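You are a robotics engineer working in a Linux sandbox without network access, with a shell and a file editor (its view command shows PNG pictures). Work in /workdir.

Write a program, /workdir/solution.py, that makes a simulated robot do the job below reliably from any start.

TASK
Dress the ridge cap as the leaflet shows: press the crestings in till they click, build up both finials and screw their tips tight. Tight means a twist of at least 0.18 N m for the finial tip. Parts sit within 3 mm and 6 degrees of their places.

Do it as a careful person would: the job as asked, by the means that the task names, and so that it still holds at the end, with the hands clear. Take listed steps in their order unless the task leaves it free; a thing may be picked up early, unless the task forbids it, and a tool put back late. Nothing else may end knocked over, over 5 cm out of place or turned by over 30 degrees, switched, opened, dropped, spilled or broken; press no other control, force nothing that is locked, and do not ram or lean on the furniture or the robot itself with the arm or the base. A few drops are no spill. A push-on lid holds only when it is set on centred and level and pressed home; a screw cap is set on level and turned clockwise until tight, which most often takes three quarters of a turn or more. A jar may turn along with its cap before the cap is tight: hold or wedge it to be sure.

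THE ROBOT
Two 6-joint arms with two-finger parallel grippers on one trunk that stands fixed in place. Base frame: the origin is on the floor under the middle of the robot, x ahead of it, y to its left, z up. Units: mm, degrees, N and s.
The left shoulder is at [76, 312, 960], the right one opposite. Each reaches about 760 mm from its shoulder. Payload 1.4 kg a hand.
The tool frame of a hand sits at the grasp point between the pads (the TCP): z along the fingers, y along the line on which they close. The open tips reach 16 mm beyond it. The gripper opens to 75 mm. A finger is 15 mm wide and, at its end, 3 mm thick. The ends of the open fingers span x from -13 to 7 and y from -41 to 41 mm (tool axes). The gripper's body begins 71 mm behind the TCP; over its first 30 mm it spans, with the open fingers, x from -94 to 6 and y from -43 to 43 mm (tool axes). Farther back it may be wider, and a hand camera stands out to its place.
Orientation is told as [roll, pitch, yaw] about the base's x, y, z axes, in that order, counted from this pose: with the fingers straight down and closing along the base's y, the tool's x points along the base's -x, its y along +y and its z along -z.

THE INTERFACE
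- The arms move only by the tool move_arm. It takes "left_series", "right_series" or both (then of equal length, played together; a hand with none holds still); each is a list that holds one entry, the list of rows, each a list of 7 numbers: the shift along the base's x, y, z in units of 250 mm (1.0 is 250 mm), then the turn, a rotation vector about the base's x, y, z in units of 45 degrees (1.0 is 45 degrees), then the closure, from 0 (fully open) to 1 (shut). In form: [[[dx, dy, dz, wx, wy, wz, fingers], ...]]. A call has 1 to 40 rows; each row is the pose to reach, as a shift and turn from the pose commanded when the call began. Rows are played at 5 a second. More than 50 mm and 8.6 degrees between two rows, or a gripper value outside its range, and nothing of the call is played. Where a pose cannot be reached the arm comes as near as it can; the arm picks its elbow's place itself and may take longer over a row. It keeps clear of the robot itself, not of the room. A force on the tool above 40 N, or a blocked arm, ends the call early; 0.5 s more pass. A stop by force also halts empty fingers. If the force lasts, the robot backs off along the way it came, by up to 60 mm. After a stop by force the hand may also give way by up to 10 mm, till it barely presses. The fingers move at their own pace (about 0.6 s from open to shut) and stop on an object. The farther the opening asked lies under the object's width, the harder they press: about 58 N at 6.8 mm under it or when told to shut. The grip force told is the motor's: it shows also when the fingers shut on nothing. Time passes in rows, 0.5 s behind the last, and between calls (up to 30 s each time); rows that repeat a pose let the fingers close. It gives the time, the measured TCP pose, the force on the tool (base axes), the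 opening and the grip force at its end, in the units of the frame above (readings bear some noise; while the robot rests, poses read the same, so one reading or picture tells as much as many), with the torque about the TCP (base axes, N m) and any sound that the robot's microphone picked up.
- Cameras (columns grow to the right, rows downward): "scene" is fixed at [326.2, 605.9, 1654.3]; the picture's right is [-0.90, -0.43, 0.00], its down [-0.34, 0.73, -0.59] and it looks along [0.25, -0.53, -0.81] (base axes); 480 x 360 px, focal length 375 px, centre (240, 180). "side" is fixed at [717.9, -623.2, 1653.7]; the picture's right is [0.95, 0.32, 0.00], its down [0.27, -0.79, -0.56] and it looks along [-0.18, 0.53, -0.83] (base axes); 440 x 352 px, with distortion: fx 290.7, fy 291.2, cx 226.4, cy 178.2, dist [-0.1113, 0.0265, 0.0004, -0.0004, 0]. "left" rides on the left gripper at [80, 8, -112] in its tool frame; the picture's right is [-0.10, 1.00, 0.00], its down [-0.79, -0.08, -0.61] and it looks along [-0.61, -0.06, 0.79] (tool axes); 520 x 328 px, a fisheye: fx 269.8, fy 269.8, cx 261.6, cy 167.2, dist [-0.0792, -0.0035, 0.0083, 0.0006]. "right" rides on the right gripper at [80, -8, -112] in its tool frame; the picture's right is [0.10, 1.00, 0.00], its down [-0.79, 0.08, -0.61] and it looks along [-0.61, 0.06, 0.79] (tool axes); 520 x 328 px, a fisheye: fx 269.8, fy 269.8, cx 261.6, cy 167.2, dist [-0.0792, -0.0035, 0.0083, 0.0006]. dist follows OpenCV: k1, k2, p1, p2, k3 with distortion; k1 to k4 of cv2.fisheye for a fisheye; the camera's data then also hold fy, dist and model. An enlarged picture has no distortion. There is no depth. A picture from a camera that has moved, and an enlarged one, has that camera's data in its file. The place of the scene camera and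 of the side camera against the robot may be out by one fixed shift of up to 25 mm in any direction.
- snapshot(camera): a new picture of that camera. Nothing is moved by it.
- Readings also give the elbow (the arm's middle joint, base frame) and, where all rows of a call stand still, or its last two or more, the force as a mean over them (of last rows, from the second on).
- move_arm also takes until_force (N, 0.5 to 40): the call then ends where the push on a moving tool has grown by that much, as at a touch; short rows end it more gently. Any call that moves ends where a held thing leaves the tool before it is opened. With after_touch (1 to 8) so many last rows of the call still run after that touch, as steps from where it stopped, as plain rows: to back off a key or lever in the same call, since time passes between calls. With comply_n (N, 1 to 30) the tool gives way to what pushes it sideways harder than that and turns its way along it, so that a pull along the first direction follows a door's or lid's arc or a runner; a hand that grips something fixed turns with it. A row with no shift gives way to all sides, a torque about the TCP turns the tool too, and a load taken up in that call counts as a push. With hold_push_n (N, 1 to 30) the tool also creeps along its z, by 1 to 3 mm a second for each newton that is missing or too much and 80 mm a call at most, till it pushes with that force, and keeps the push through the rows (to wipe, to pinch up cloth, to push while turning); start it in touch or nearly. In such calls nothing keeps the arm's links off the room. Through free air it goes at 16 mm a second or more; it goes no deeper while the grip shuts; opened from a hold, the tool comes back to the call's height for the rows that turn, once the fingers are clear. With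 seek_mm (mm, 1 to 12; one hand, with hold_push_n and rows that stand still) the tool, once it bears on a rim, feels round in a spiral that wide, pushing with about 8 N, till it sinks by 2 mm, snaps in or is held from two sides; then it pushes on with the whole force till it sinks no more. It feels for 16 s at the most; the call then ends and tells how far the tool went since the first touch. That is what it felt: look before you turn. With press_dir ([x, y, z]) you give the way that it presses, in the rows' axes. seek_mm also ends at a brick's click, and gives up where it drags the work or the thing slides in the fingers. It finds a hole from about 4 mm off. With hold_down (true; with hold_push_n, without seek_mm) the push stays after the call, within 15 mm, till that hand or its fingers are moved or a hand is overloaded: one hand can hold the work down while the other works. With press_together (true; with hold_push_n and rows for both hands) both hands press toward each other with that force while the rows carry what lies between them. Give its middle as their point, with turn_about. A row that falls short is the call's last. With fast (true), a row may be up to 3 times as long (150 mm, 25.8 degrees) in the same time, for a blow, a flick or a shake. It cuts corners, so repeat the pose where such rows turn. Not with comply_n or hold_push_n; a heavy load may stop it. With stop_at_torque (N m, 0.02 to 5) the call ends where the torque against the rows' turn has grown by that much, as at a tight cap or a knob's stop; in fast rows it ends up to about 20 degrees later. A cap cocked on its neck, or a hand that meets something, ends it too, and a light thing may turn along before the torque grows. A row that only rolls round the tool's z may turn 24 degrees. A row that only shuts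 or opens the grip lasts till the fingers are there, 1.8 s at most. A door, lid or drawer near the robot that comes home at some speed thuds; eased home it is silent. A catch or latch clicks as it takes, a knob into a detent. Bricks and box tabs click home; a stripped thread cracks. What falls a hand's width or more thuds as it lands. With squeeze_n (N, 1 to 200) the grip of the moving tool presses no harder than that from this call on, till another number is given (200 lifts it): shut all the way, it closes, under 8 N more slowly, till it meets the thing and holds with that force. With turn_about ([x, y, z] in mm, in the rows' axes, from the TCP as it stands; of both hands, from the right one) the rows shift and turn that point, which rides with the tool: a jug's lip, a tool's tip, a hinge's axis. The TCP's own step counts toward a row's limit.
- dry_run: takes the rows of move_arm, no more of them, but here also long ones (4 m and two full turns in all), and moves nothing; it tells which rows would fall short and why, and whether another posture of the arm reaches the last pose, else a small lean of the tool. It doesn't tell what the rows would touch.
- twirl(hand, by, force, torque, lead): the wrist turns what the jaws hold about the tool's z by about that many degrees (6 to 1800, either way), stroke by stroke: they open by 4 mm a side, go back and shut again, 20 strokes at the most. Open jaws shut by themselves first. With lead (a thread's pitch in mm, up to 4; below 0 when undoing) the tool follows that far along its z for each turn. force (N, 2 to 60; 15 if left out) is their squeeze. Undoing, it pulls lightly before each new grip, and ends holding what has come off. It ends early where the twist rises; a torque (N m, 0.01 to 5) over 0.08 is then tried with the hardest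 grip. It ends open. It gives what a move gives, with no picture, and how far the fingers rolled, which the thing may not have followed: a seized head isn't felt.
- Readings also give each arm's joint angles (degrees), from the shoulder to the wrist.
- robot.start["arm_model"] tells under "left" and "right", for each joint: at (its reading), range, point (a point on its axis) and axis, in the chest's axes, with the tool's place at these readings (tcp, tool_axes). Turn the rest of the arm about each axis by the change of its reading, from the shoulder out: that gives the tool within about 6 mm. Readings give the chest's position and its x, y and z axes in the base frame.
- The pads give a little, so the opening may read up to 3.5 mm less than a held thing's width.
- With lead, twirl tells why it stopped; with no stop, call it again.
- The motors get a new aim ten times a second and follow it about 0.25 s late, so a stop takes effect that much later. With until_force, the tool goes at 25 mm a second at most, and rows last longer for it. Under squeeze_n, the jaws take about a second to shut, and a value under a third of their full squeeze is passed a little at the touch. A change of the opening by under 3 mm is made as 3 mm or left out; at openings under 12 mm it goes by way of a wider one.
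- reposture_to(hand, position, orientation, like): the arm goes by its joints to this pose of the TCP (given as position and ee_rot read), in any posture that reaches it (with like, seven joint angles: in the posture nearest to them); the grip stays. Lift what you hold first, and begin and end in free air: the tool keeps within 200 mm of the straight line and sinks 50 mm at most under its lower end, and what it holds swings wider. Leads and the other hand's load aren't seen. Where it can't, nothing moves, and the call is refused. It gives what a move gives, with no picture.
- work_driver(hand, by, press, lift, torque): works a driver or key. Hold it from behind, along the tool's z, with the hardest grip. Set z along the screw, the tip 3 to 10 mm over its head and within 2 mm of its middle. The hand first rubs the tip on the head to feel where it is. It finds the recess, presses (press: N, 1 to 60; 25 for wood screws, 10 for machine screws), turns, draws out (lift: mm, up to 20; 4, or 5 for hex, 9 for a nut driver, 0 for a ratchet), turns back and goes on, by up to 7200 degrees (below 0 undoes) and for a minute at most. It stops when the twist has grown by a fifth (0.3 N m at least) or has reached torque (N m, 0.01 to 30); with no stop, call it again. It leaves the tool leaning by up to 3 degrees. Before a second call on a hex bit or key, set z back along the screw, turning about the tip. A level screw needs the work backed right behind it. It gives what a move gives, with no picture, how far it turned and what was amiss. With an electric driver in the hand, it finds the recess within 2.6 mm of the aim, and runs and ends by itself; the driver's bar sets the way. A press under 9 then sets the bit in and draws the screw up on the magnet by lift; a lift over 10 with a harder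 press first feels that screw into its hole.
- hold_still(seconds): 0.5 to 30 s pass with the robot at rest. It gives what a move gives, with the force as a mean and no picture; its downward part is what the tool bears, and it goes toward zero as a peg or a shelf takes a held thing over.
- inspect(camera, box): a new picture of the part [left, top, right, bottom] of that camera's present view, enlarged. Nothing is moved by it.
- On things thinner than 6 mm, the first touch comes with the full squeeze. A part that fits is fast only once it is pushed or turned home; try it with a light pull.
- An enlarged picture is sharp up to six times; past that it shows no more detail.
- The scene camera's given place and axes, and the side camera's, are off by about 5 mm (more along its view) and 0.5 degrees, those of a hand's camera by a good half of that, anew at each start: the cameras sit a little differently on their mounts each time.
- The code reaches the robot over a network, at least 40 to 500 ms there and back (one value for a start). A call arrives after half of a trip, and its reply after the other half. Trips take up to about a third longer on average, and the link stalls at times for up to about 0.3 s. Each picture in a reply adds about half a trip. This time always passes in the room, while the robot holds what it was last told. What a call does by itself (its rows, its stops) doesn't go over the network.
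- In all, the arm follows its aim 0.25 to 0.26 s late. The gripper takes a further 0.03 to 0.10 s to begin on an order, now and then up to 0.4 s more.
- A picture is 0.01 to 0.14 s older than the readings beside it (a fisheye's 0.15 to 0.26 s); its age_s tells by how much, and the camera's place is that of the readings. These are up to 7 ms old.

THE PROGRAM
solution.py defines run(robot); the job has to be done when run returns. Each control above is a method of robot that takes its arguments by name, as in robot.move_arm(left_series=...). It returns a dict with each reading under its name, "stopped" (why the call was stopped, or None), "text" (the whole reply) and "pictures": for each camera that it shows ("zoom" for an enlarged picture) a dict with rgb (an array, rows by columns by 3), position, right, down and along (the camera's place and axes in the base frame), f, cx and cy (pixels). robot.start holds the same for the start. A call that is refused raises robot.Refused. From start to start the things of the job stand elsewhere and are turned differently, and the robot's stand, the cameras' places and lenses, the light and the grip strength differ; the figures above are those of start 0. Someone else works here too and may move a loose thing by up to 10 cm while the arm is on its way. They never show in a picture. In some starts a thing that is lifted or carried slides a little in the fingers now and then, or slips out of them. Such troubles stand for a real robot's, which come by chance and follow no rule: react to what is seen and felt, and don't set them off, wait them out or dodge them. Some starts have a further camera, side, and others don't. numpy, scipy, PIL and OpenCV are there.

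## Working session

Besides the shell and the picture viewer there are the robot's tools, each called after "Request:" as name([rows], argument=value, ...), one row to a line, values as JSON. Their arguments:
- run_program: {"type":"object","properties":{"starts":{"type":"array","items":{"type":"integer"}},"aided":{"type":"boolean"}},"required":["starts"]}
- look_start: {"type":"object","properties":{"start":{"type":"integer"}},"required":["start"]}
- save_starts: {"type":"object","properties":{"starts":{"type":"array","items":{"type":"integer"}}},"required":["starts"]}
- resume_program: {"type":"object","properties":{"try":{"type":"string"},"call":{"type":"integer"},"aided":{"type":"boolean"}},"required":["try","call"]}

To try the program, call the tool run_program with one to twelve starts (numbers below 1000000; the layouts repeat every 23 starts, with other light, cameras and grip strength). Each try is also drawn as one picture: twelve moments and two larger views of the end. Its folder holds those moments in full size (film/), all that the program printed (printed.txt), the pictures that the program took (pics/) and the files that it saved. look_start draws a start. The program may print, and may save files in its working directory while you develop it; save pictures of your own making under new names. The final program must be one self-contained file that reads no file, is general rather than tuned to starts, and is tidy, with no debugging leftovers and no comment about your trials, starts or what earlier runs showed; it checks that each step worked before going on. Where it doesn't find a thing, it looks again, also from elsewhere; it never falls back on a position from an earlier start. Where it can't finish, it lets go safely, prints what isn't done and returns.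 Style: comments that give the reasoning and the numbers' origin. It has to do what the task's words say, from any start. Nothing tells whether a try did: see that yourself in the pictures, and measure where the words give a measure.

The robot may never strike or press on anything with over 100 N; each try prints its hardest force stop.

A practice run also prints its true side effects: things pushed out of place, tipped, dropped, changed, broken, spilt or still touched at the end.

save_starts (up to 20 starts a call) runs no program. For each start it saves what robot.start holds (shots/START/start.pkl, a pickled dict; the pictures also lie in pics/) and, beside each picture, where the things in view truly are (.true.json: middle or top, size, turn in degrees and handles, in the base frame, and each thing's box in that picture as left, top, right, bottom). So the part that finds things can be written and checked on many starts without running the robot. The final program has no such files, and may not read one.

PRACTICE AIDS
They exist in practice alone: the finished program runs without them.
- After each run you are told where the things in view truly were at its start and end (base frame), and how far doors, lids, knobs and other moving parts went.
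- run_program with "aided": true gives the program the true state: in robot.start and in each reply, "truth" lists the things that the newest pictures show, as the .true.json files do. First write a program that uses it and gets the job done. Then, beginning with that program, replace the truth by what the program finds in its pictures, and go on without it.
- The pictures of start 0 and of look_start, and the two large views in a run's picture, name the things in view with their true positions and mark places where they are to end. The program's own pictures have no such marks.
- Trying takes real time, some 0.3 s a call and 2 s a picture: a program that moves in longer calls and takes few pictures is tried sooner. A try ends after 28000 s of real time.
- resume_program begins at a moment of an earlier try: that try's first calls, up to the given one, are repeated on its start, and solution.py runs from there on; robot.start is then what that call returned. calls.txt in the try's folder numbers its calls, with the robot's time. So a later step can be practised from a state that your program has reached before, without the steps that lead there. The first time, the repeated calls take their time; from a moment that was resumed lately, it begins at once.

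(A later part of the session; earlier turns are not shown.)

Request:
run_program(starts=[12,13,14,15,16,17,18,19,20,21,22])

```text
start 12: the program ran to its end; ended at 1831 s after 1256 calls; force stops 0; side effects: none; picture: runs/070_start12/film.png
truly, at the start (base frame, mm): end hood middle [682.0, 291.0, 767.0], turned 89.0 degrees; weather washer middle [466.0, 197.0, 744.0], turned 77.0 degrees; finial pedestal middle [559.0, 241.0, 758.0], turned 72.0 degrees; finial globe middle [547.0, 347.0, 762.0], turned 102.0 degrees; finial collar middle [442.0, 280.0, 746.0], turned 104.0 degrees; end hood middle [676.0, -398.0, 767.0], turned -71.0 degrees; weather washer middle [539.0, -508.0, 744.0], turned -115.0 degrees; finial pedestal middle [501.0, -418.0, 758.0], turned -120.0 degrees; finial globe middle [557.0, -340.0, 762.0], turned -96.0 degrees; finial collar middle [546.0, -223.0, 746.0], turned -100.0 degrees; lily cresting middle [538.0, 90.0, 793.0], turned -89.0 degrees; clover cresting middle [540.0, 18.0, 783.0], turned -89.0 degrees; ring cresting middle [537.0, 162.0, 774.0], turned -89.0 degrees; finial tip middle [444.0, 402.0, 779.0], turned -60.0 degrees; lily cresting middle [457.0, -225.0, 793.0], turned -91.0 degrees; clover cresting middle [460.0, -81.0, 783.0], turned -91.0 degrees
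truly, at the end (base frame, mm): end hood middle [669.0, 143.0, 775.0], turned 90.0 degrees; weather washer middle [669.0, 128.0, 806.0], turned -2.0 degrees; finial pedestal middle [669.0, 128.0, 828.0], turned 51.0 degrees; finial globe middle [669.0, 128.0, 868.0], turned 65.0 degrees; finial collar middle [670.0, 126.0, 896.0], turned 171.0 degrees; end hood middle [669.0, -243.0, 775.0], turned -89.0 degrees; weather washer middle [669.0, -228.0, 806.0], turned -64.0 degrees; finial pedestal middle [669.0, -228.0, 828.0], turned -90.0 degrees; finial globe middle [669.0, -228.0, 868.0], turned -69.0 degrees; finial collar middle [668.0, -229.0, 896.0], turned -62.0 degrees; lily cresting middle [670.0, -26.0, 825.0], turned -91.0 degrees; clover cresting middle [670.0, 24.0, 816.0], turned -90.0 degrees; ring cresting middle [670.0, 74.0, 806.0], turned -89.0 degrees; finial tip middle [670.0, 127.0, 941.0], turned -93.0 degrees; lily cresting middle [669.0, -76.0, 825.0], turned -90.0 degrees; clover cresting middle [669.0, -126.0, 816.0], turned -90.0 degrees
Trying again: the washer isn't in the hand.
The ridge cap is dressed and both tips are tight.

start 13: the program ran to its end; ended at 1725 s after 1258 calls; force stops 0; side effects: none; picture: runs/070_start13/film.png
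truly, at the start (base frame, mm): end hood middle [714.0, 342.0, 767.0], turned 77.0 degrees; weather washer middle [439.0, 231.0, 744.0], turned 102.0 degrees; finial pedestal middle [546.0, 234.0, 758.0], turned 83.0 degrees; finial globe middle [574.0, 309.0, 762.0], turned 96.0 degrees; finial collar middle [489.0, 362.0, 746.0], turned 74.0 degrees; end hood middle [743.0, -453.0, 767.0], turned -112.0 degrees; weather washer middle [596.0, -410.0, 744.0], turned -114.0 degrees; finial pedestal middle [496.0, -408.0, 758.0], turned -100.0 degrees; finial globe middle [562.0, -286.0, 762.0], turned -106.0 degrees; finial collar middle [470.0, -316.0, 746.0], turned -92.0 degrees; lily cresting middle [484.0, 88.0, 793.0], turned -72.0 degrees; clover cresting middle [506.0, 20.0, 783.0], turned -72.0 degrees; ring cresting middle [461.0, 156.0, 774.0], turned -72.0 degrees; finial tip middle [593.0, 409.0, 779.0], turned -120.0 degrees; lily cresting middle [489.0, -253.0, 793.0], turned -87.0 degrees; clover cresting middle [481.0, -109.0, 783.0], turned -87.0 degrees
truly, at the end (base frame, mm): end hood middle [670.0, 143.0, 775.0], turned 90.0 degrees; weather washer middle [670.0, 128.0, 806.0], turned 121.0 degrees; finial pedestal middle [670.0, 128.0, 828.0], turned 73.0 degrees; finial globe middle [670.0, 128.0, 868.0], turned 77.0 degrees; finial collar middle [670.0, 126.0, 896.0], turned 113.0 degrees; end hood middle [670.0, -243.0, 775.0], turned -90.0 degrees; weather washer middle [669.0, -229.0, 806.0], turned -114.0 degrees; finial pedestal middle [670.0, -228.0, 828.0], turned -81.0 degrees; finial globe middle [669.0, -229.0, 868.0], turned -95.0 degrees; finial collar middle [669.0, -229.0, 896.0], turned -81.0 degrees; lily cresting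 middle [670.0, -26.0, 825.0], turned -90.0 degrees; clover cresting middle [670.0, 24.0, 816.0], turned -90.0 degrees; ring cresting middle [670.0, 74.0, 806.0], turned -90.0 degrees; finial tip middle [670.0, 127.0, 941.0], turned -154.0 degrees; lily cresting middle [670.0, -76.0, 825.0], turned -91.0 degrees; clover cresting middle [670.0, -126.0, 816.0], turned -90.0 degrees
The ridge cap is dressed and both tips are tight.

start 14: the program ran to its end; ended at 1837 s after 1371 calls; force stops 0; side effects: none; picture: runs/070_start14/film.png
truly, at the start (base frame, mm): end hood middle [686.0, 344.0, 767.0], turned 94.0 degrees; weather washer middle [457.0, 230.0, 744.0], turned 102.0 degrees; finial pedestal middle [552.0, 275.0, 758.0], turned 59.0 degrees; finial globe middle [555.0, 375.0, 762.0], turned 103.0 degrees; finial collar middle [444.0, 318.0, 746.0], turned 91.0 degrees; end hood middle [762.0, -440.0, 767.0], turned -98.0 degrees; weather washer middle [527.0, -512.0, 744.0], turned -77.0 degrees; finial pedestal middle [540.0, -325.0, 758.0], turned -107.0 degrees; finial globe middle [623.0, -342.0, 762.0], turned -125.0 degrees; finial collar middle [450.0, -362.0, 746.0], turned -101.0 degrees; lily cresting middle [495.0, 80.0, 793.0], turned -117.0 degrees; clover cresting middle [462.0, 16.0, 783.0], turned -117.0 degrees; ring cresting middle [528.0, 144.0, 774.0], turned -117.0 degrees; finial tip middle [600.0, 461.0, 779.0], turned -68.0 degrees; lily cresting middle [457.0, -246.0, 793.0], turned -93.0 degrees; clover cresting middle [464.0, -103.0, 783.0], turned -93.0 degrees
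truly, at the end (base frame, mm): end hood middle [670.0, 143.0, 775.0], turned 90.0 degrees; weather washer middle [670.0, 128.0, 806.0], turned 101.0 degrees; finial pedestal middle [671.0, 128.0, 828.0], turned 38.0 degrees; finial globe middle [670.0, 128.0, 868.0], turned 77.0 degrees; finial collar middle [669.0, 127.0, 896.0], turned 113.0 degrees; end hood middle [670.0, -244.0, 775.0], turned -90.0 degrees; weather washer middle [600.0, -244.0, 744.0], turned -53.0 degrees; finial pedestal middle [670.0, -228.0, 820.0], turned -100.0 degrees; finial globe middle [669.0, -229.0, 860.0], turned -101.0 degrees; finial collar middle [669.0, -230.0, 888.0], turned 71.0 degrees; lily cresting middle [670.0, -26.0, 825.0], turned -90.0 degrees; clover cresting middle [670.0, 24.0, 816.0], turned -90.0 degrees; ring cresting middle [670.0, 74.0, 806.0], turned -90.0 degrees; finial tip middle [670.0, 127.0, 941.0], turned -118.0 degrees; lily cresting middle [670.0, -76.0, 825.0], turned -90.0 degrees; clover cresting middle [670.0, -126.0, 816.0], turned -90.0 degrees
Trying again: the washer isn't in the hand.
The ridge cap is dressed and both tips are tight.

start 15: the program ran to its end; ended at 1967 s after 1278 calls; force stops 0; side effects: none; picture: runs/070_start15/film.png
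truly, at the start (base frame, mm): end hood middle [701.0, 321.0, 767.0], turned 66.0 degrees; weather washer middle [491.0, 205.0, 744.0], turned 61.0 degrees; finial pedestal middle [565.0, 249.0, 758.0], turned 78.0 degrees; finial globe middle [587.0, 340.0, 762.0], turned 97.0 degrees; finial collar middle [476.0, 281.0, 746.0], turned 88.0 degrees; end hood middle [734.0, -358.0, 767.0], turned -80.0 degrees; weather washer middle [681.0, -464.0, 744.0], turned -60.0 degrees; finial pedestal middle [502.0, -429.0, 758.0], turned -106.0 degrees; finial globe middle [550.0, -339.0, 762.0], turned -101.0 degrees; finial collar middle [451.0, -356.0, 746.0], turned -82.0 degrees; lily cresting middle [532.0, 60.0, 793.0], turned -75.0 degrees; clover cresting middle [550.0, -10.0, 783.0], turned -75.0 degrees; ring cresting middle [513.0, 129.0, 774.0], turned -75.0 degrees; finial tip middle [469.0, 366.0, 779.0], turned -117.0 degrees; lily cresting middle [457.0, -238.0, 793.0], turned -118.0 degrees; clover cresting middle [524.0, -111.0, 783.0], turned -118.0 degrees
truly, at the end (base frame, mm): end hood middle [671.0, 143.0, 775.0], turned 91.0 degrees; weather washer middle [671.0, 128.0, 806.0], turned 60.0 degrees; finial pedestal middle [671.0, 127.0, 828.0], turned 67.0 degrees; finial globe middle [670.0, 128.0, 868.0], turned 66.0 degrees; finial collar middle [670.0, 127.0, 896.0], turned 72.0 degrees; end hood middle [669.0, -244.0, 775.0], turned -89.0 degrees; weather washer middle [669.0, -229.0, 806.0], turned -63.0 degrees; finial pedestal middle [669.0, -229.0, 828.0], turned -76.0 degrees; finial globe middle [669.0, -228.0, 868.0], turned -84.0 degrees; finial collar middle [668.0, -229.0, 896.0], turned -59.0 degrees; lily cresting middle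 [670.0, -26.0, 825.0], turned -90.0 degrees; clover cresting middle [670.0, 24.0, 816.0], turned -90.0 degrees; ring cresting middle [670.0, 74.0, 806.0], turned -90.0 degrees; finial tip middle [671.0, 127.0, 941.0], turned -150.0 degrees; lily cresting middle [670.0, -76.0, 825.0], turned -90.0 degrees; clover cresting middle [670.0, -126.0, 816.0], turned -91.0 degrees
The ridge cap is dressed and both tips are tight.

start 16: the program ran to its end; ended at 2471 s after 1284 calls; force stops 0; side effects: none; picture: runs/070_start16/film.png
truly, at the start (base frame, mm): end hood middle [748.0, 326.0, 767.0], turned 86.0 degrees; weather washer middle [534.0, 160.0, 744.0], turned 120.0 degrees; finial pedestal middle [580.0, 262.0, 758.0], turned 115.0 degrees; finial globe middle [623.0, 347.0, 762.0], turned 124.0 degrees; finial collar middle [465.0, 306.0, 746.0], turned 65.0 degrees; end hood middle [697.0, -373.0, 767.0], turned -61.0 degrees; weather washer middle [643.0, -520.0, 744.0], turned -98.0 degrees; finial pedestal middle [454.0, -447.0, 758.0], turned -79.0 degrees; finial globe middle [553.0, -313.0, 762.0], turned -119.0 degrees; finial collar middle [441.0, -291.0, 746.0], turned -75.0 degrees; lily cresting middle [461.0, 69.0, 793.0], turned -93.0 degrees; clover cresting middle [457.0, -3.0, 783.0], turned -93.0 degrees; ring cresting middle [464.0, 141.0, 774.0], turned -93.0 degrees; finial tip middle [547.0, 365.0, 779.0], turned -109.0 degrees; lily cresting middle [529.0, -232.0, 793.0], turned -94.0 degrees; clover cresting middle [539.0, -88.0, 783.0], turned -94.0 degrees
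truly, at the end (base frame, mm): end hood middle [671.0, 143.0, 775.0], turned 90.0 degrees; weather washer middle [671.0, 128.0, 806.0], turned 130.0 degrees; finial pedestal middle [671.0, 128.0, 828.0], turned 102.0 degrees; finial globe middle [670.0, 126.0, 868.0], turned 54.0 degrees; finial collar middle [669.0, 127.0, 896.0], turned 39.0 degrees; end hood middle [670.0, -243.0, 775.0], turned -90.0 degrees; weather washer middle [669.0, -228.0, 806.0], turned -58.0 degrees; finial pedestal middle [670.0, -228.0, 828.0], turned -54.0 degrees; finial globe middle [669.0, -228.0, 868.0], turned -98.0 degrees; finial collar middle [669.0, -229.0, 896.0], turned -65.0 degrees; lily cresting middle [670.0, -26.0, 825.0], turned -91.0 degrees; clover cresting middle [670.0, 24.0, 816.0], turned -90.0 degrees; ring cresting middle [670.0, 74.0, 806.0], turned -90.0 degrees; finial tip middle [670.0, 127.0, 941.0], turned -140.0 degrees; lily cresting middle [670.0, -76.0, 825.0], turned -91.0 degrees; clover cresting middle [670.0, -126.0, 816.0], turned -90.0 degrees
Trying again: the hood isn't in the hand.
The ridge cap is dressed and both tips are tight.

start 17: the program ran to its end; ended at 1889 s after 1422 calls; force stops 0; side effects: none; picture: runs/070_start17/film.png
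truly, at the start (base frame, mm): end hood middle [716.0, 300.0, 767.0], turned 65.0 degrees; weather washer middle [479.0, 248.0, 744.0], turned 98.0 degrees; finial pedestal middle [582.0, 270.0, 758.0], turned 118.0 degrees; finial globe middle [603.0, 392.0, 762.0], turned 113.0 degrees; finial collar middle [522.0, 341.0, 746.0], turned 86.0 degrees; end hood middle [742.0, -457.0, 767.0], turned -101.0 degrees; weather washer middle [566.0, -453.0, 744.0], turned -82.0 degrees; finial pedestal middle [567.0, -342.0, 758.0], turned -113.0 degrees; finial globe middle [680.0, -361.0, 762.0], turned -86.0 degrees; finial collar middle [451.0, -316.0, 746.0], turned -53.0 degrees; lily cresting middle [511.0, 93.0, 793.0], turned -62.0 degrees; clover cresting middle [545.0, 30.0, 783.0], turned -62.0 degrees; ring cresting middle [478.0, 157.0, 774.0], turned -62.0 degrees; finial tip middle [455.0, 367.0, 779.0], turned -55.0 degrees; lily cresting middle [526.0, -217.0, 793.0], turned -70.0 degrees; clover cresting middle [478.0, -81.0, 783.0], turned -70.0 degrees
truly, at the end (base frame, mm): end hood middle [671.0, 143.0, 775.0], turned 89.0 degrees; weather washer middle [671.0, 127.0, 806.0], turned 96.0 degrees; finial pedestal middle [671.0, 128.0, 828.0], turned 95.0 degrees; finial globe middle [671.0, 127.0, 868.0], turned 101.0 degrees; finial collar middle [671.0, 127.0, 896.0], turned 35.0 degrees; end hood middle [671.0, -243.0, 775.0], turned -91.0 degrees; weather washer middle [671.0, -229.0, 806.0], turned -63.0 degrees; finial pedestal middle [671.0, -229.0, 828.0], turned -101.0 degrees; finial globe middle [670.0, -229.0, 868.0], turned -60.0 degrees; finial collar middle [670.0, -229.0, 896.0], turned -26.0 degrees; lily cresting middle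 [670.0, -26.0, 825.0], turned -90.0 degrees; clover cresting middle [670.0, 24.0, 816.0], turned -90.0 degrees; ring cresting middle [670.0, 74.0, 806.0], turned -89.0 degrees; finial tip middle [670.0, 127.0, 941.0], turned -91.0 degrees; lily cresting middle [670.0, -76.0, 825.0], turned -90.0 degrees; clover cresting middle [670.0, -126.0, 816.0], turned -90.0 degrees
Trying again: the washer isn't in the hand.
Trying again: the collar isn't where it was.
The ridge cap is dressed and both tips are tight.

start 18: the program ran to its end; ended at 1954 s after 1209 calls; force stops 0; side effects: none; picture: runs/070_start18/film.png
truly, at the start (base frame, mm): end hood middle [735.0, 301.0, 767.0], turned 101.0 degrees; weather washer middle [565.0, 122.0, 744.0], turned 109.0 degrees; finial pedestal middle [608.0, 258.0, 758.0], turned 80.0 degrees; finial globe middle [611.0, 338.0, 762.0], turned 117.0 degrees; finial collar middle [488.0, 301.0, 746.0], turned 76.0 degrees; end hood middle [666.0, -410.0, 767.0], turned -88.0 degrees; weather washer middle [676.0, -532.0, 744.0], turned -78.0 degrees; finial pedestal middle [461.0, -392.0, 758.0], turned -83.0 degrees; finial globe middle [562.0, -308.0, 762.0], turned -94.0 degrees; finial collar middle [459.0, -298.0, 746.0], turned -82.0 degrees; lily cresting middle [486.0, 86.0, 793.0], turned -89.0 degrees; clover cresting middle [487.0, 14.0, 783.0], turned -89.0 degrees; ring cresting middle [484.0, 158.0, 774.0], turned -89.0 degrees; finial tip middle [502.0, 357.0, 779.0], turned -91.0 degrees; lily cresting middle [482.0, -203.0, 793.0], turned -96.0 degrees; clover cresting middle [498.0, -60.0, 783.0], turned -96.0 degrees
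truly, at the end (base frame, mm): end hood middle [670.0, 143.0, 775.0], turned 90.0 degrees; weather washer middle [670.0, 128.0, 806.0], turned 117.0 degrees; finial pedestal middle [669.0, 127.0, 828.0], turned 58.0 degrees; finial globe middle [669.0, 127.0, 868.0], turned 84.0 degrees; finial collar middle [669.0, 127.0, 896.0], turned 169.0 degrees; end hood middle [670.0, -243.0, 775.0], turned -90.0 degrees; weather washer middle [669.0, -228.0, 806.0], turned -48.0 degrees; finial pedestal middle [669.0, -228.0, 828.0], turned -60.0 degrees; finial globe middle [669.0, -228.0, 868.0], turned -74.0 degrees; finial collar middle [668.0, -229.0, 896.0], turned -36.0 degrees; lily cresting middle [670.0, -26.0, 825.0], turned -90.0 degrees; clover cresting middle [670.0, 24.0, 816.0], turned -89.0 degrees; ring cresting middle [670.0, 74.0, 806.0], turned -90.0 degrees; finial tip middle [670.0, 127.0, 941.0], turned -131.0 degrees; lily cresting middle [670.0, -76.0, 825.0], turned -90.0 degrees; clover cresting middle [670.0, -126.0, 816.0], turned -90.0 degrees
The ridge cap is dressed and both tips are tight.

start 19: the program ran to its end; ended at 1911 s after 1316 calls; force stops 0; side effects: none; picture: runs/070_start19/film.png
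truly, at the start (base frame, mm): end hood middle [668.0, 284.0, 767.0], turned 90.0 degrees; weather washer middle [486.0, 267.0, 744.0], turned 90.0 degrees; finial pedestal middle [555.0, 204.0, 758.0], turned 122.0 degrees; finial globe middle [633.0, 388.0, 762.0], turned 98.0 degrees; finial collar middle [502.0, 331.0, 746.0], turned 85.0 degrees; end hood middle [738.0, -463.0, 767.0], turned -65.0 degrees; weather washer middle [569.0, -510.0, 744.0], turned -60.0 degrees; finial pedestal middle [495.0, -461.0, 758.0], turned -70.0 degrees; finial globe middle [592.0, -333.0, 762.0], turned -121.0 degrees; finial collar middle [451.0, -341.0, 746.0], turned -91.0 degrees; lily cresting middle [546.0, 50.0, 793.0], turned -83.0 degrees; clover cresting middle [555.0, -21.0, 783.0], turned -83.0 degrees; ring cresting middle [537.0, 122.0, 774.0], turned -83.0 degrees; finial tip middle [477.0, 416.0, 779.0], turned -51.0 degrees; lily cresting middle [476.0, -254.0, 793.0], turned -91.0 degrees; clover cresting middle [479.0, -110.0, 783.0], turned -91.0 degrees
truly, at the end (base frame, mm): end hood middle [670.0, 143.0, 775.0], turned 90.0 degrees; weather washer middle [670.0, 128.0, 806.0], turned 79.0 degrees; finial pedestal middle [670.0, 128.0, 828.0], turned 110.0 degrees; finial globe middle [671.0, 128.0, 868.0], turned 66.0 degrees; finial collar middle [670.0, 128.0, 896.0], turned 75.0 degrees; end hood middle [672.0, -243.0, 775.0], turned -89.0 degrees; weather washer middle [671.0, -229.0, 806.0], turned -9.0 degrees; finial pedestal middle [671.0, -228.0, 828.0], turned -56.0 degrees; finial globe middle [670.0, -229.0, 868.0], turned -67.0 degrees; finial collar middle [671.0, -229.0, 896.0], turned -5.0 degrees; lily cresting middle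 [670.0, -26.0, 825.0], turned -90.0 degrees; clover cresting middle [670.0, 24.0, 816.0], turned -90.0 degrees; ring cresting middle [670.0, 74.0, 806.0], turned -89.0 degrees; finial tip middle [670.0, 127.0, 941.0], turned -100.0 degrees; lily cresting middle [670.0, -76.0, 825.0], turned -90.0 degrees; clover cresting middle [670.0, -126.0, 816.0], turned -90.0 degrees
The ridge cap is dressed and both tips are tight.

start 20: the program ran to its end; ended at 2065 s after 1287 calls; force stops 0; side effects: none; picture: runs/070_start20/film.png
truly, at the start (base frame, mm): end hood middle [726.0, 338.0, 767.0], turned 71.0 degrees; weather washer middle [487.0, 226.0, 744.0], turned 95.0 degrees; finial pedestal middle [575.0, 251.0, 758.0], turned 64.0 degrees; finial globe middle [553.0, 339.0, 762.0], turned 80.0 degrees; finial collar middle [470.0, 281.0, 746.0], turned 93.0 degrees; end hood middle [781.0, -455.0, 767.0], turned -63.0 degrees; weather washer middle [570.0, -450.0, 744.0], turned -62.0 degrees; finial pedestal middle [538.0, -346.0, 758.0], turned -83.0 degrees; finial globe middle [669.0, -361.0, 762.0], turned -75.0 degrees; finial collar middle [472.0, -305.0, 746.0], turned -77.0 degrees; lily cresting middle [491.0, 81.0, 793.0], turned -112.0 degrees; clover cresting middle [463.0, 14.0, 783.0], turned -112.0 degrees; ring cresting middle [518.0, 147.0, 774.0], turned -112.0 degrees; finial tip middle [586.0, 451.0, 779.0], turned -51.0 degrees; lily cresting middle [536.0, -230.0, 793.0], turned -76.0 degrees; clover cresting middle [500.0, -91.0, 783.0], turned -76.0 degrees
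truly, at the end (base frame, mm): end hood middle [670.0, 143.0, 775.0], turned 90.0 degrees; weather washer middle [670.0, 128.0, 806.0], turned 84.0 degrees; finial pedestal middle [671.0, 127.0, 828.0], turned 53.0 degrees; finial globe middle [670.0, 128.0, 868.0], turned 59.0 degrees; finial collar middle [669.0, 127.0, 896.0], turned 93.0 degrees; end hood middle [669.0, -244.0, 775.0], turned -88.0 degrees; weather washer middle [670.0, -229.0, 806.0], turned -74.0 degrees; finial pedestal middle [670.0, -229.0, 828.0], turned -65.0 degrees; finial globe middle [669.0, -229.0, 868.0], turned -56.0 degrees; finial collar middle [669.0, -230.0, 896.0], turned -36.0 degrees; lily cresting middle [669.0, -26.0, 825.0], turned -90.0 degrees; clover cresting middle [670.0, 24.0, 816.0], turned -90.0 degrees; ring cresting middle [670.0, 74.0, 806.0], turned -89.0 degrees; finial tip middle [670.0, 127.0, 941.0], turned -109.0 degrees; lily cresting middle [669.0, -76.0, 825.0], turned -89.0 degrees; clover cresting middle [669.0, -126.0, 816.0], turned -90.0 degrees
The ridge cap is dressed and both tips are tight.

start 21: the program ran to its end; ended at 2358 s after 1325 calls; force stops 0; side effects: none; picture: runs/070_start21/film.png
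truly, at the start (base frame, mm): end hood middle [709.0, 326.0, 767.0], turned 74.0 degrees; weather washer middle [457.0, 270.0, 744.0], turned 98.0 degrees; finial pedestal middle [541.0, 259.0, 758.0], turned 98.0 degrees; finial globe middle [603.0, 331.0, 762.0], turned 80.0 degrees; finial collar middle [493.0, 350.0, 746.0], turned 99.0 degrees; end hood middle [714.0, -437.0, 767.0], turned -80.0 degrees; weather washer middle [538.0, -503.0, 744.0], turned -87.0 degrees; finial pedestal middle [450.0, -412.0, 758.0], turned -105.0 degrees; finial globe middle [536.0, -336.0, 762.0], turned -97.0 degrees; finial collar middle [474.0, -332.0, 746.0], turned -101.0 degrees; lily cresting middle [497.0, 91.0, 793.0], turned -65.0 degrees; clover cresting middle [527.0, 26.0, 783.0], turned -65.0 degrees; ring cresting middle [467.0, 156.0, 774.0], turned -65.0 degrees; finial tip middle [537.0, 429.0, 779.0], turned -88.0 degrees; lily cresting middle [533.0, -248.0, 793.0], turned -71.0 degrees; clover cresting middle [486.0, -112.0, 783.0], turned -71.0 degrees
truly, at the end (base frame, mm): end hood middle [670.0, 143.0, 775.0], turned 90.0 degrees; weather washer middle [671.0, 128.0, 806.0], turned 101.0 degrees; finial pedestal middle [671.0, 128.0, 828.0], turned 80.0 degrees; finial globe middle [671.0, 127.0, 868.0], turned 46.0 degrees; finial collar middle [671.0, 127.0, 896.0], turned 94.0 degrees; end hood middle [669.0, -243.0, 775.0], turned -90.0 degrees; weather washer middle [669.0, -228.0, 806.0], turned -59.0 degrees; finial pedestal middle [669.0, -228.0, 828.0], turned -77.0 degrees; finial globe middle [669.0, -229.0, 868.0], turned -90.0 degrees; finial collar middle [669.0, -229.0, 896.0], turned -67.0 degrees; lily cresting middle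 [670.0, -26.0, 825.0], turned -91.0 degrees; clover cresting middle [670.0, 24.0, 816.0], turned -90.0 degrees; ring cresting middle [670.0, 74.0, 806.0], turned -90.0 degrees; finial tip middle [670.0, 127.0, 941.0], turned -132.0 degrees; lily cresting middle [670.0, -76.0, 825.0], turned -90.0 degrees; clover cresting middle [670.0, -126.0, 816.0], turned -91.0 degrees
Trying again: the collar isn't where it was.
The ridge cap is dressed and both tips are tight.

start 22: the program ran to its end; ended at 1852 s after 1280 calls; force stops 0; side effects: none; picture: runs/070_start22/film.png
truly, at the start (base frame, mm): end hood middle [711.0, 308.0, 767.0], turned 119.0 degrees; weather washer middle [457.0, 208.0, 744.0], turned 114.0 degrees; finial pedestal middle [556.0, 269.0, 758.0], turned 88.0 degrees; finial globe middle [595.0, 384.0, 762.0], turned 68.0 degrees; finial collar middle [530.0, 204.0, 746.0], turned 79.0 degrees; end hood middle [699.0, -381.0, 767.0], turned -56.0 degrees; weather washer middle [501.0, -354.0, 744.0], turned -111.0 degrees; finial pedestal middle [492.0, -428.0, 758.0], turned -70.0 degrees; finial globe middle [571.0, -339.0, 762.0], turned -90.0 degrees; finial collar middle [579.0, -268.0, 746.0], turned -103.0 degrees; lily cresting middle [511.0, 60.0, 793.0], turned -72.0 degrees; clover cresting middle [533.0, -9.0, 783.0], turned -72.0 degrees; ring cresting middle [489.0, 128.0, 774.0], turned -72.0 degrees; finial tip middle [522.0, 387.0, 779.0], turned -55.0 degrees; lily cresting middle [509.0, -238.0, 793.0], turned -89.0 degrees; clover cresting middle [506.0, -94.0, 783.0], turned -89.0 degrees
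truly, at the end (base frame, mm): end hood middle [670.0, 143.0, 775.0], turned 90.0 degrees; weather washer middle [670.0, 127.0, 806.0], turned 110.0 degrees; finial pedestal middle [671.0, 128.0, 828.0], turned 67.0 degrees; finial globe middle [669.0, 127.0, 868.0], turned -1.0 degrees; finial collar middle [670.0, 127.0, 896.0], turned 160.0 degrees; end hood middle [670.0, -244.0, 775.0], turned -89.0 degrees; weather washer middle [670.0, -229.0, 806.0], turned -103.0 degrees; finial pedestal middle [670.0, -228.0, 828.0], turned -41.0 degrees; finial globe middle [668.0, -229.0, 868.0], turned -48.0 degrees; finial collar middle [669.0, -229.0, 896.0], turned 91.0 degrees; lily cresting middle [670.0, -26.0, 825.0], turned -90.0 degrees; clover cresting middle [670.0, 24.0, 816.0], turned -90.0 degrees; ring cresting middle [670.0, 74.0, 806.0], turned -89.0 degrees; finial tip middle [671.0, 127.0, 941.0], turned -92.0 degrees; lily cresting middle [670.0, -76.0, 825.0], turned -90.0 degrees; clover cresting middle [670.0, -126.0, 816.0], turned -91.0 degrees
The ridge cap is dressed and both tips are tight.
```

```bash
cd /workdir; diff solution.py /tmp/final_v1.py && echo same; ls runs/070_start14 runs/070_start14/film; ls runs/070_start14/pics | wc -l; cat runs/070_start14/printed.txt; head -5 runs/070_start14/calls.txt; grep -nE "thud|left the tool|heard" runs/070_start14/calls.txt | head -30
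```

```text
same
runs/070_start14:
calls.txt
film
film.png
pics
printed.txt
solution.py

runs/070_start14/film:
00_0s.png
01_53s.png
02_102s.png
03_164s.png
04_253s.png
05_396s.png
06_651s.png
07_803s.png
08_990s.png
09_1220s.png
10_1503s.png
11_1837s.png
860
Trying again: the washer isn't in the hand.
The ridge cap is dressed and both tips are tight.
1 1.3 s reposture_to
2 4.1 s move_arm
3 5.1 s move_arm
4 5.2 s snapshot
5 5.5 s inspect
```

View /workdir/runs/070_start14/film.png

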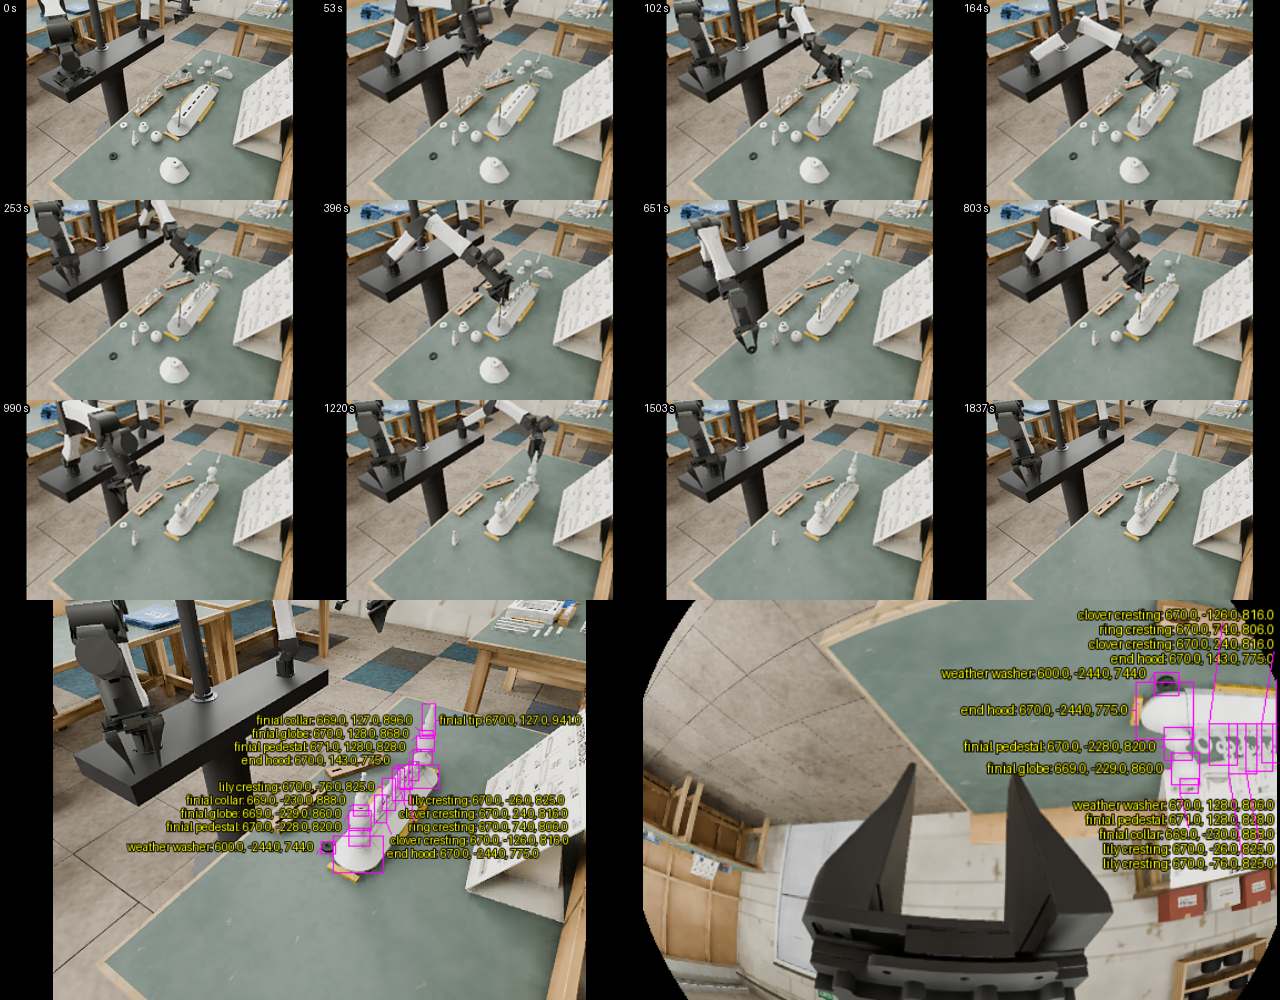

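```bash
cd /workdir; ls runs/070_start14/pics | head -6; awk '$2>640 && $2<740' runs/070_start14/calls.txt | tr '\n' ';' | cut -c1-3500; echo; cat tools/mont.py; cat runs/070_start14/pics/$(ls runs/070_start14/pics | grep json | head -1)
```

```text
000_left.json
000_left.png
000_right.json
000_right.png
000_scene.json
000_scene.png
534 640.8 s move_arm;535 640.9 s snapshot;536 641.3 s inspect;537 642.6 s move_arm;538 643.6 s move_arm;539 643.7 s snapshot;540 644.0 s inspect;541 645.2 s move_arm;542 646.2 s move_arm;543 646.3 s snapshot;544 646.6 s inspect;545 647.7 s move_arm;546 648.9 s move_arm;547 651.0 s move_arm;548 652.0 s move_arm;549 652.1 s snapshot;550 652.4 s inspect;551 655.4 s move_arm;552 658.9 s move_arm;553 659.9 s move_arm;554 660.9 s move_arm;555 661.0 s snapshot;556 661.5 s inspect;557 663.4 s move_arm;558 664.4 s move_arm;559 664.5 s snapshot;560 665.0 s inspect;561 666.1 s move_arm;562 667.3 s move_arm;563 668.5 s move_arm;564 669.5 s move_arm;565 670.5 s move_arm;566 670.6 s snapshot;567 671.1 s inspect;568 672.2 s move_arm;569 673.2 s move_arm;570 674.3 s move_arm;571 675.4 s move_arm;572 675.9 s move_arm;573 676.0 s snapshot;574 676.6 s inspect;575 677.6 s reposture_to;576 679.6 s move_arm;577 680.6 s move_arm;578 682.0 s move_arm;579 684.9 s move_arm;580 685.9 s move_arm;581 686.0 s snapshot;582 686.5 s inspect;583 689.0 s move_arm;584 690.2 s move_arm;585 691.2 s move_arm;586 691.3 s snapshot;587 691.8 s inspect;588 693.9 s move_arm;589 694.9 s move_arm;590 695.9 s move_arm;591 696.0 s snapshot;592 696.5 s inspect;593 700.6 s move_arm;594 701.6 s move_arm;595 708.6 s reposture_to;596 712.5 s move_arm;597 713.5 s move_arm;598 714.5 s move_arm;599 714.6 s snapshot;600 715.1 s inspect;601 716.6 s move_arm;602 717.6 s move_arm;603 717.7 s snapshot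;604 718.2 s inspect;605 719.4 s move_arm;606 720.4 s move_arm;607 720.5 s snapshot;608 721.0 s inspect;609 722.1 s move_arm;610 723.1 s move_arm;611 724.3 s move_arm;612 726.3 s move_arm;613 727.4 s move_arm;614 727.5 s snapshot;615 728.0 s inspect;616 731.0 s move_arm;617 733.4 s move_arm;618 734.5 s move_arm;619 735.5 s move_arm;620 735.5 s snapshot;621 736.0 s inspect;622 738.0 s move_arm;623 739.0 s move_arm;624 739.1 s snapshot;625 739.6 s inspect;

import sys, cv2, numpy as np
def mont(files, out, cols=2, scale=1.0, label=True):
    ims=[]
    for f in files:
        im=cv2.imread(f) if isinstance(f,str) else f
        if scale!=1: im=cv2.resize(im,None,fx=scale,fy=scale,interpolation=cv2.INTER_CUBIC if scale>1 else cv2.INTER_AREA)
        if label and isinstance(f,str):
            im=im.copy(); cv2.putText(im,'/'.join(f.split('/')[-3:]).replace('pics/','').replace('.png',''),(3,12),0,0.4,(0,255,255),1)
        ims.append(im)
    h=max(i.shape[0] for i in ims); w=max(i.shape[1] for i in ims)
    rows=(len(ims)+cols-1)//cols
    o=np.zeros((rows*h,cols*w,3),np.uint8)
    for k,i in enumerate(ims):
        o[k//cols*h:k//cols*h+i.shape[0],k%cols*w:k%cols*w+i.shape[1]]=i
    cv2.imwrite(out,o)
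if __name__=='__main__':
    mont(sys.argv[4:],sys.argv[1],int(sys.argv[2]),float(sys.argv[3]))
{"position": [173.5, 483.2, 1077.0], "right": [0.0839, 0.9964, 0.0085], "down": [0.7941, -0.0721, 0.6034], "along": [0.6018, -0.0438, -0.7974], "f": 269.8, "cx": 261.6, "cy": 167.2, "fy": 269.8, "dist": [-0.0792, -0.0035, 0.0083, 0.0006], "model": "fisheye", "age_s": 0.252}
```

```bash
cd /workdir; cat tools/hooks.py; cat tools/x1.py; cat /tmp/off1.py
```

```text
# ---- development hooks
import pickle, time, os, traceback, copy
np.set_printoptions(precision=2, suppress=True, linewidth=200)
DEV = dict(n=0, t0=time.time(), truth=[], looks=[], moves=[], t=0)
_lf = open('log.txt', 'w')
def log(*a):
    print('[%d %.0fs]' % (DEV['n'], time.time() - DEV['t0']), *a, file=_lf, flush=True)
class Proxy:
    def __init__(s, r): s._r = r; s.start = r.start; s.Refused = r.Refused; DEV['truth0'] = r.start.get('truth')
    def __getattr__(s, name):
        f = getattr(s._r, name)
        def g(**k):
            r = f(**k); DEV['n'] += 1
            if r.get('truth'): DEV['truth'] = r['truth']
            for p in r.get('pictures', {}).values(): p['n'] = DEV['n']
            if name not in ('snapshot', 'inspect'):
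                extra = {a: b for a, b in r.items() if not a.startswith(('left_', 'right_', 'chest', 'left joints', 'right joints')) and a not in ('t', 'text', 'stopped', 'pictures', 'truth', 'stops so far')}
                if extra: log('EXTRA', extra)
            return r
        return g
_vi = View.__init__
def _v(self, p): _vi(self, p); self.n = p.get('n', 0); self.pic = {k: v for k, v in p.items() if k != 'rgb'}
View.__init__ = _v
def nm(t): return t.kind if isinstance(t, Thing) else 'f%d' % t
def overlay(look, view, targets, tag=''):
    im = view.rgb[..., ::-1].copy(); k = 2 if view.fisheye is not None else 1
    im = cv2.resize(im, None, fx=k, fy=k, interpolation=cv2.INTER_CUBIC)
    for v, t, o, _ in look.outlines([view], targets, look.belief.mean):
        off, st = view.edge_offsets(o.at, o.normals, o.sign, 3)
        for p, a, b in zip(o.at, off, st):
            cv2.circle(im, tuple(np.round(((p + .5) * k - .5) * 8).astype(int)), 8, (0, 200, 0) if abs(a) < 1.5 and b > 1 else (0, 0, 255), -1, cv2.LINE_AA, 3)
    cv2.imwrite('o%04d%s.jpg' % (view.n, tag), im)
_acc = Look.accept
def _a(self, views, targets, mean, *a, **k):
    arm = self.arm
    rec = dict(arm=arm.name, q=arm.q, way=arm.way, width=arm.width, mean0=self.belief.mean.copy(), mean1=mean.copy(), views=[(v.n, v.pic) for v in views],
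               things=[(t.kind, t.slot, t.guess if not t.fitted_to else t.fitted_to.at() @ t.guess, t.holder and t.holder.name, t in targets) for t in self.things], told_mount=arm.told_mount, sig0=np.sqrt(np.diag(self.belief.cov)))
    before = arm.tool(); r = _acc(self, views, targets, mean, *a, **k); after = arm.tool()
    rec.update(mean=self.belief.mean.copy(), tool=after, quality={nm(t): self.quality[t] for t in targets}); DEV['looks'].append(rec)
    log('  fit', arm.name[0], [v.n for v in views], 'd', after[:3, 3] - before[:3, 3], turn_of(after @ inverse(before)),
        ' '.join('%s:%.2f/%d' % (nm(t), self.quality[t], self.seen[t]) for t in targets if self.seen[t]))
    for v in views: overlay(self, v, targets)
    return r
Look.accept = _a
def truth_of(t, truth=None):
    T = t.at() if t.holder is None else t.holder.tool() @ t.at(); best = None
    for d in truth or DEV['truth']:
        if t.kind in d['name'].replace('cresting', ''):
            lo, hi = t.shape.corners.min(0), t.shape.corners.max(0)
            if t.kind in CRESTINGS: lo[2] = -TENON
            e = apply(T, (lo + hi) / 2) - d['centre']
            if best is None or np.linalg.norm(e) < np.linalg.norm(best[0]): best = e, d
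    return best
def report(b, truth=None):
    for t in b.things:
        T = t.at(); r = truth_of(t, truth)
        log('   ', t.kind, T[:3, 3], 'yaw %.1f' % heading(T[:3, 0]), '' if r is None or np.linalg.norm(r[0]) > 60 else ('err', r[0], r[1]['yaw']))
    for a in b.arms:
        m = b.belief.mean; log(a.name, 'off', m[a.offset], 'sag', m[a.sag], 'play', m[a.play], 'base', m[a.base], 'mount', m[a.mount], 'lead', a.lead, a.droop)
def dump(b=None):
    pickle.dump(DEV['looks'], open('looks.pkl', 'wb'))
def save(b, tag):
    rs = [a.robot for a in b.arms]; rp = [a.reply for a in b.arms]
    for a in b.arms: a.robot = None; a.reply = {k: v for k, v in a.reply.items() if k != 'pictures'}
    d = dict(belief=(b.belief.mean, b.belief.cov), emptied=b.emptied, n=DEV['n'],
             arms=[{k: v for k, v in vars(a).items() if k not in ('belief', 'robot', 'held', 'other')} for a in b.arms],
             things=[(t.slot[0], {k: v for k, v in vars(t).items() if k not in ('belief', 'holder', 'fitted_to')}, t.holder and t.holder.name or (t.fitted_to and 'ridge')) for t in b.things])
    pickle.dump(d, open('ck_%s.pkl' % tag, 'wb')); log('CHECKPOINT', tag, DEV['n'])
    for a, r, p in zip(b.arms, rs, rp): a.robot, a.reply = r, p
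def restore(robot, d, start):
    keep = robot.start; robot.start = start; b = Fitter(robot); robot.start = keep
    b.belief.mean, b.belief.cov = d['belief']; b.emptied = d['emptied']; DEV['n'] = d['n']
    for a, v in zip(b.arms, d['arms']): vars(a).update(v)
    pool = {t.slot[0]: t for t in [b.ridge] + b.spare}
    for s, v, h in d['things']:
        t = pool.pop(s); vars(t).update(v); b.things.append(t)
        if h == 'ridge': t.fitted_to = b.ridge
        if h == 'ridge': t.credit = 1.0
        for a in b.arms:
            if a.name == h: t.holder, a.held = a, t
    b.spare = list(pool.values())
    return b
def resume(robot, run, tag):
    d = pickle.load(open('/workdir/runs/%s/ck_%s.pkl' % (run, tag), 'rb'))
    st = pickle.load(open('/workdir/runs/%s/start.pkl' % run, 'rb')); pickle.dump(st, open('start.pkl', 'wb')); return restore(Proxy(robot), d, st)
def begin(robot):
    pickle.dump(dict(robot.start), open('start.pkl', 'wb')); return Bench(Proxy(robot))
def begin(robot):
    pickle.dump(dict(robot.start), open('start.pkl', 'wb')); return Fitter(Proxy(robot))
_set = Arm.settle
def _s(self, goal, point, tol, *a, **k):
    n = DEV['n']; m0 = self.off_by(goal, point, np.ones(6))[0]; r = _set(self, goal, point, tol, *a, **k)
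    log('  settle', m0, '->', self.off_by(goal, point, np.ones(6))[0], 'tries', DEV['n'] - n, 'J3 %.0f' % self.q[2]); return r
Arm.settle = _s
def state(a, goal=None, tag=''):
    T = a.tool(); s = ''
    if a.held and goal is not None:
        E = inverse(goal) @ T @ a.held.at(); s = 'part %s %s' % (E[:3, 3], turn_of(E))
    log(tag, 'tool', T[:3, 3], s, 'F', a.reply[a.name + '_contact_force'], 'w', a.width, a.squeeze, 'lag', a.aim - a.q)
def trace(cls, name, after=None, before=None):
    f = getattr(cls, name)
    def g(self, *a, **k):
        if before: before(self, *a, **k)
        r = f(self, *a, **k)
        if after: after(self, r, *a, **k)
        return r
    setattr(cls, name, g)
def tru(t):
    r = truth_of(t)
    return '' if r is None or np.linalg.norm(r[0]) > 40 else 'TRUE %s yaw %s tilt %s z %s err %s' % (r[1]['centre'], r[1]['yaw'], r[1].get('tilt'), r[1].get('foot_top_z'), r[0])
def pstate(b, arm, place, tag):
    E = inverse(b.ridge.at() @ place) @ arm.held.in_room()
    log(tag, arm.held.kind, 'off', E[:3, 3], turn_of(E), 'F', arm.reply[arm.name + '_contact_force'], 'w', arm.width, 'J3 %.0f' % arm.q[2], tru(arm.held))
trace(Fitter, 'take', lambda b, r, p, *a: log('TAKEN', p.part.kind, 'w', p.arm.width, 'in-hand off', (p.put @ p.part.at())[:3, 3], turn_of(p.put @ p.part.at()), tru(p.part)),
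      lambda b, p, *a: log('PLAN', p.part.kind, p.arm.name, '%.2f' % p.cost, 'lean %.1f' % angle_between(p.take[:3, 2], -UP), p.part.at()[:3, 3], 'bearing %.0f' % heading((p.part.at() @ p.take)[:3, 2])))
trace(Fitter, 'set_down', lambda b, r, arm, *a, **k: log('SETDOWN', [(t.kind, t.at()[:2, 3].round(), tru(t)) for t in b.loose() if np.linalg.norm(t.at()[:2, 3] - arm.tool()[:2, 3]) < 75]))
trace(Fitter, 'line_up', lambda b, r, arm, place, *a, **k: pstate(b, arm, place, 'LINED'))
for _n in ('enter', 'press', 'lower', 'lower_hood'): trace(Fitter, _n, lambda b, r, arm, place, _n=_n: pstate(b, arm, place, _n.upper()))
def _fitted(b, r, kind, end, *a, **k):
    t = [t for t in b.things if t.kind == kind and t.fitted_to and np.sign(t.guess[0, 3]) == end][0]
    log('FITTED', kind, end, b.belief.mean[t.slot], 'proof %.2f' % DEV['proof'].get(t, -1), tru(t)); save(b, '%s%d' % (kind, end))
trace(Fitter, 'fit', _fitted)
trace(Fitter, 'recover', None, lambda b, arm, *a: arm.name == 'left' and save(b, 'trouble%d' % DEV['n']))
trace(Bench, 'reorient', lambda b, r, *a: log('REORIENTED', b.ridge.at()[:3, 3]), lambda b, *a: log('REORIENT', b.ridge.at()[:3, 3]))
trace(Fitter, 'confirm', None, None)
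trace(Bench, 'survey', lambda b, r: (log('SURVEYED missing', b.missing()), save(b, 'survey')))
trace(Bench, 'identify', lambda b, r, look, px: log('  ident', r and (r.kind, r.at()[:3, 3].round(), '%.2f' % look.quality[r]), look.on_level(px, 25).round()))
trace(Arm, 'sync', lambda a, r: log('  sync', a.name, a.aim_known))
_pr = print
def print(*a, **k):
    _pr(*a, **k)
    if 'file' not in k: log('TROUBLE' if 'again' in str(a[0]) else 'PRINT', *a)

_snd = Arm.send
def _sn(self, aims, closures, **o):
    q0, a0 = self.q.copy(), self.aim.copy(); r = _snd(self, aims, closures, **o)
    import sys; f = sys._getframe(1); L = f.f_locals
    DEV['moves'].append(dict(n=DEV['n'], arm=self.name, by=f.f_code.co_name, q0=q0, a0=a0, aims=np.array(aims), q=self.q.copy(), done=r, held=self.held and self.held.kind, free=L.get('free'), path=np.array(L['path']) if 'path' in L else None,
        tq=self.weight_torques(self.q), unit=self.yield_under(UP, self.q), F=self.reply[self.name + '_contact_force'], M=self.reply[self.name + '_ft_torque'], t=self.reply['t'], w=self.width, tool=self.tool()))
    return r
Arm.send = _sn
def dump(b=None):
    pickle.dump(DEV['looks'], open('looks.pkl', 'wb')); pickle.dump(DEV['moves'], open('moves.pkl', 'wb'))
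# ---- truth watch: a thing is new if nothing of its name has been seen within 4 mm of there
SEEN = {}
def watch(truth):
    held = [a.held.kind for a in DEV['b'].arms if a.held] if DEV.get('b') else []
    for d in truth:
        c = np.array(d['centre']); L = SEEN.setdefault(d['name'], [])
        if not L or min(np.linalg.norm(c - e) for e in L) > 4:
            if DEV['n'] > 80 and not any(h in d['name'].replace('cresting', '') for h in held): log('MOVED', d['name'], c, 'yaw', d['yaw'], 'tilt', d.get('tilt'))
            L.append(c)
_pg = Proxy.__getattr__
def _g(s, name):
    f = _pg(s, name)
    def g(**k):
        r = f(**k)
        if r.get('truth'): watch(r['truth'])
        return r
    return g
Proxy.__getattr__ = _g
_bi = Bench.__init__
def _b(self, robot): _bi(self, robot); DEV['b'] = self; watch(robot.start.get('truth') or [])
Bench.__init__ = _b
_lk = Bench.look
def _l(self, arm, *spots):
    H = arm.held and arm.held.at(); r = _lk(self, arm, *spots); DEV['proof'] = r.proof
    import sys; f = sys._getframe(1)
    if f.f_code.co_name == 'sight': log('  sight', f.f_locals['part'].kind, '%.2f' % r.proof[f.f_locals['part']])
    if arm.held:
        E = inverse(H) @ arm.held.at()
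        if np.linalg.norm(E[:3, 3]) > 1.5 or np.linalg.norm(turn_of(E)) > 2.5 or r.proof[arm.held] < .4: log('INHAND', arm.held.kind, E[:3, 3], turn_of(E), 'q %.2f' % r.proof[arm.held], 'w', arm.width, tru(arm.held))
    if f.f_code.co_name == 'measure': log('  tip h %.1f' % self.off_place(f.f_locals['tip'], f.f_locals['place'])[2], 'ridge', self.ridge.at()[:3, 3], tru(f.f_locals['tip']))
    return r
Bench.look = _l
trace(Fitter, 'tighten', lambda b, r, arm, arc: log('TIGHTEN', r, arm.twist, len(arc)))
trace(Fitter, 'screw', lambda b, r, arm, tip, place: log('SCREWED h %.1f' % (inverse(b.ridge.at() @ place) @ tip.at())[2, 3], tru(tip)))
def fitted(b, kind, end): return any(t.kind == kind and t.fitted_to and np.sign(t.guess[0, 3]) == end for t in b.things)
def go_on(b, kinds=CRESTINGS + FINIAL):
    for kind in kinds:
        for end in (1, -1):
            if not fitted(b, kind, end): b.fill(kind, end)
def few_strokes(n):
    global STROKES; STROKES = n; f = Fitter.screw
    def g(*a):
        try: f(*a)
        except Trouble as e:
            if 'tight' not in str(e): raise
    Fitter.screw = g
_run = run
def run(robot):
    try: pickle.dump(dict(robot.start), open('start.pkl', 'wb')); _run(Proxy(robot))
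    except Exception: log(traceback.format_exc())
    finally: dump()
trace(Fitter, 'rake', lambda b, r, t, p, *a: log('RAKED', p.part.at()[:3, 3], heading(p.part.at()[:3, 0]), tru(p.part)), lambda b, t, p, *a: (log('RAKE', p.cost, p.part.at()[:3, 3], heading(p.part.at()[:3, 0])), save(b, 'rake%d' % DEV['n'])))

import sys, os, pickle
os.chdir('/tmp'); sys.path.insert(0,'/workdir')
exec(open('/workdir/solution.py').read())
class R:
    start=None
    class Refused(Exception): pass
def load(run, tag):
    d = pickle.load(open('/workdir/runs/%s/ck_%s.pkl' % (run, tag), 'rb')); st = pickle.load(open('/workdir/runs/%s/start.pkl' % run, 'rb'))
    return restore(R(), d, st)
```

```bash
cd /workdir; ls runs/070_start14/pics | grep png | awk -F_ '$1>=545 && $1<=600' | tr '\n' ' '; P=runs/070_start14/pics; python3 tools/mont.py /tmp/m.png 4 0.62 $(ls $P | grep png | awk -F_ -v p=$P '$1>=555 && $1<=600{print p"/"$0}')
```

```text
549_left.png 550_zoom.png 555_left.png 556_zoom.png 561_left.png 562_zoom.png 565_left.png 566_zoom.png 576_left.png 577_zoom.png 583_right.png 584_zoom.png 587_right.png 588_zoom.png 591_right.png 592_zoom.png 598_right.png 599_zoom.png 
```

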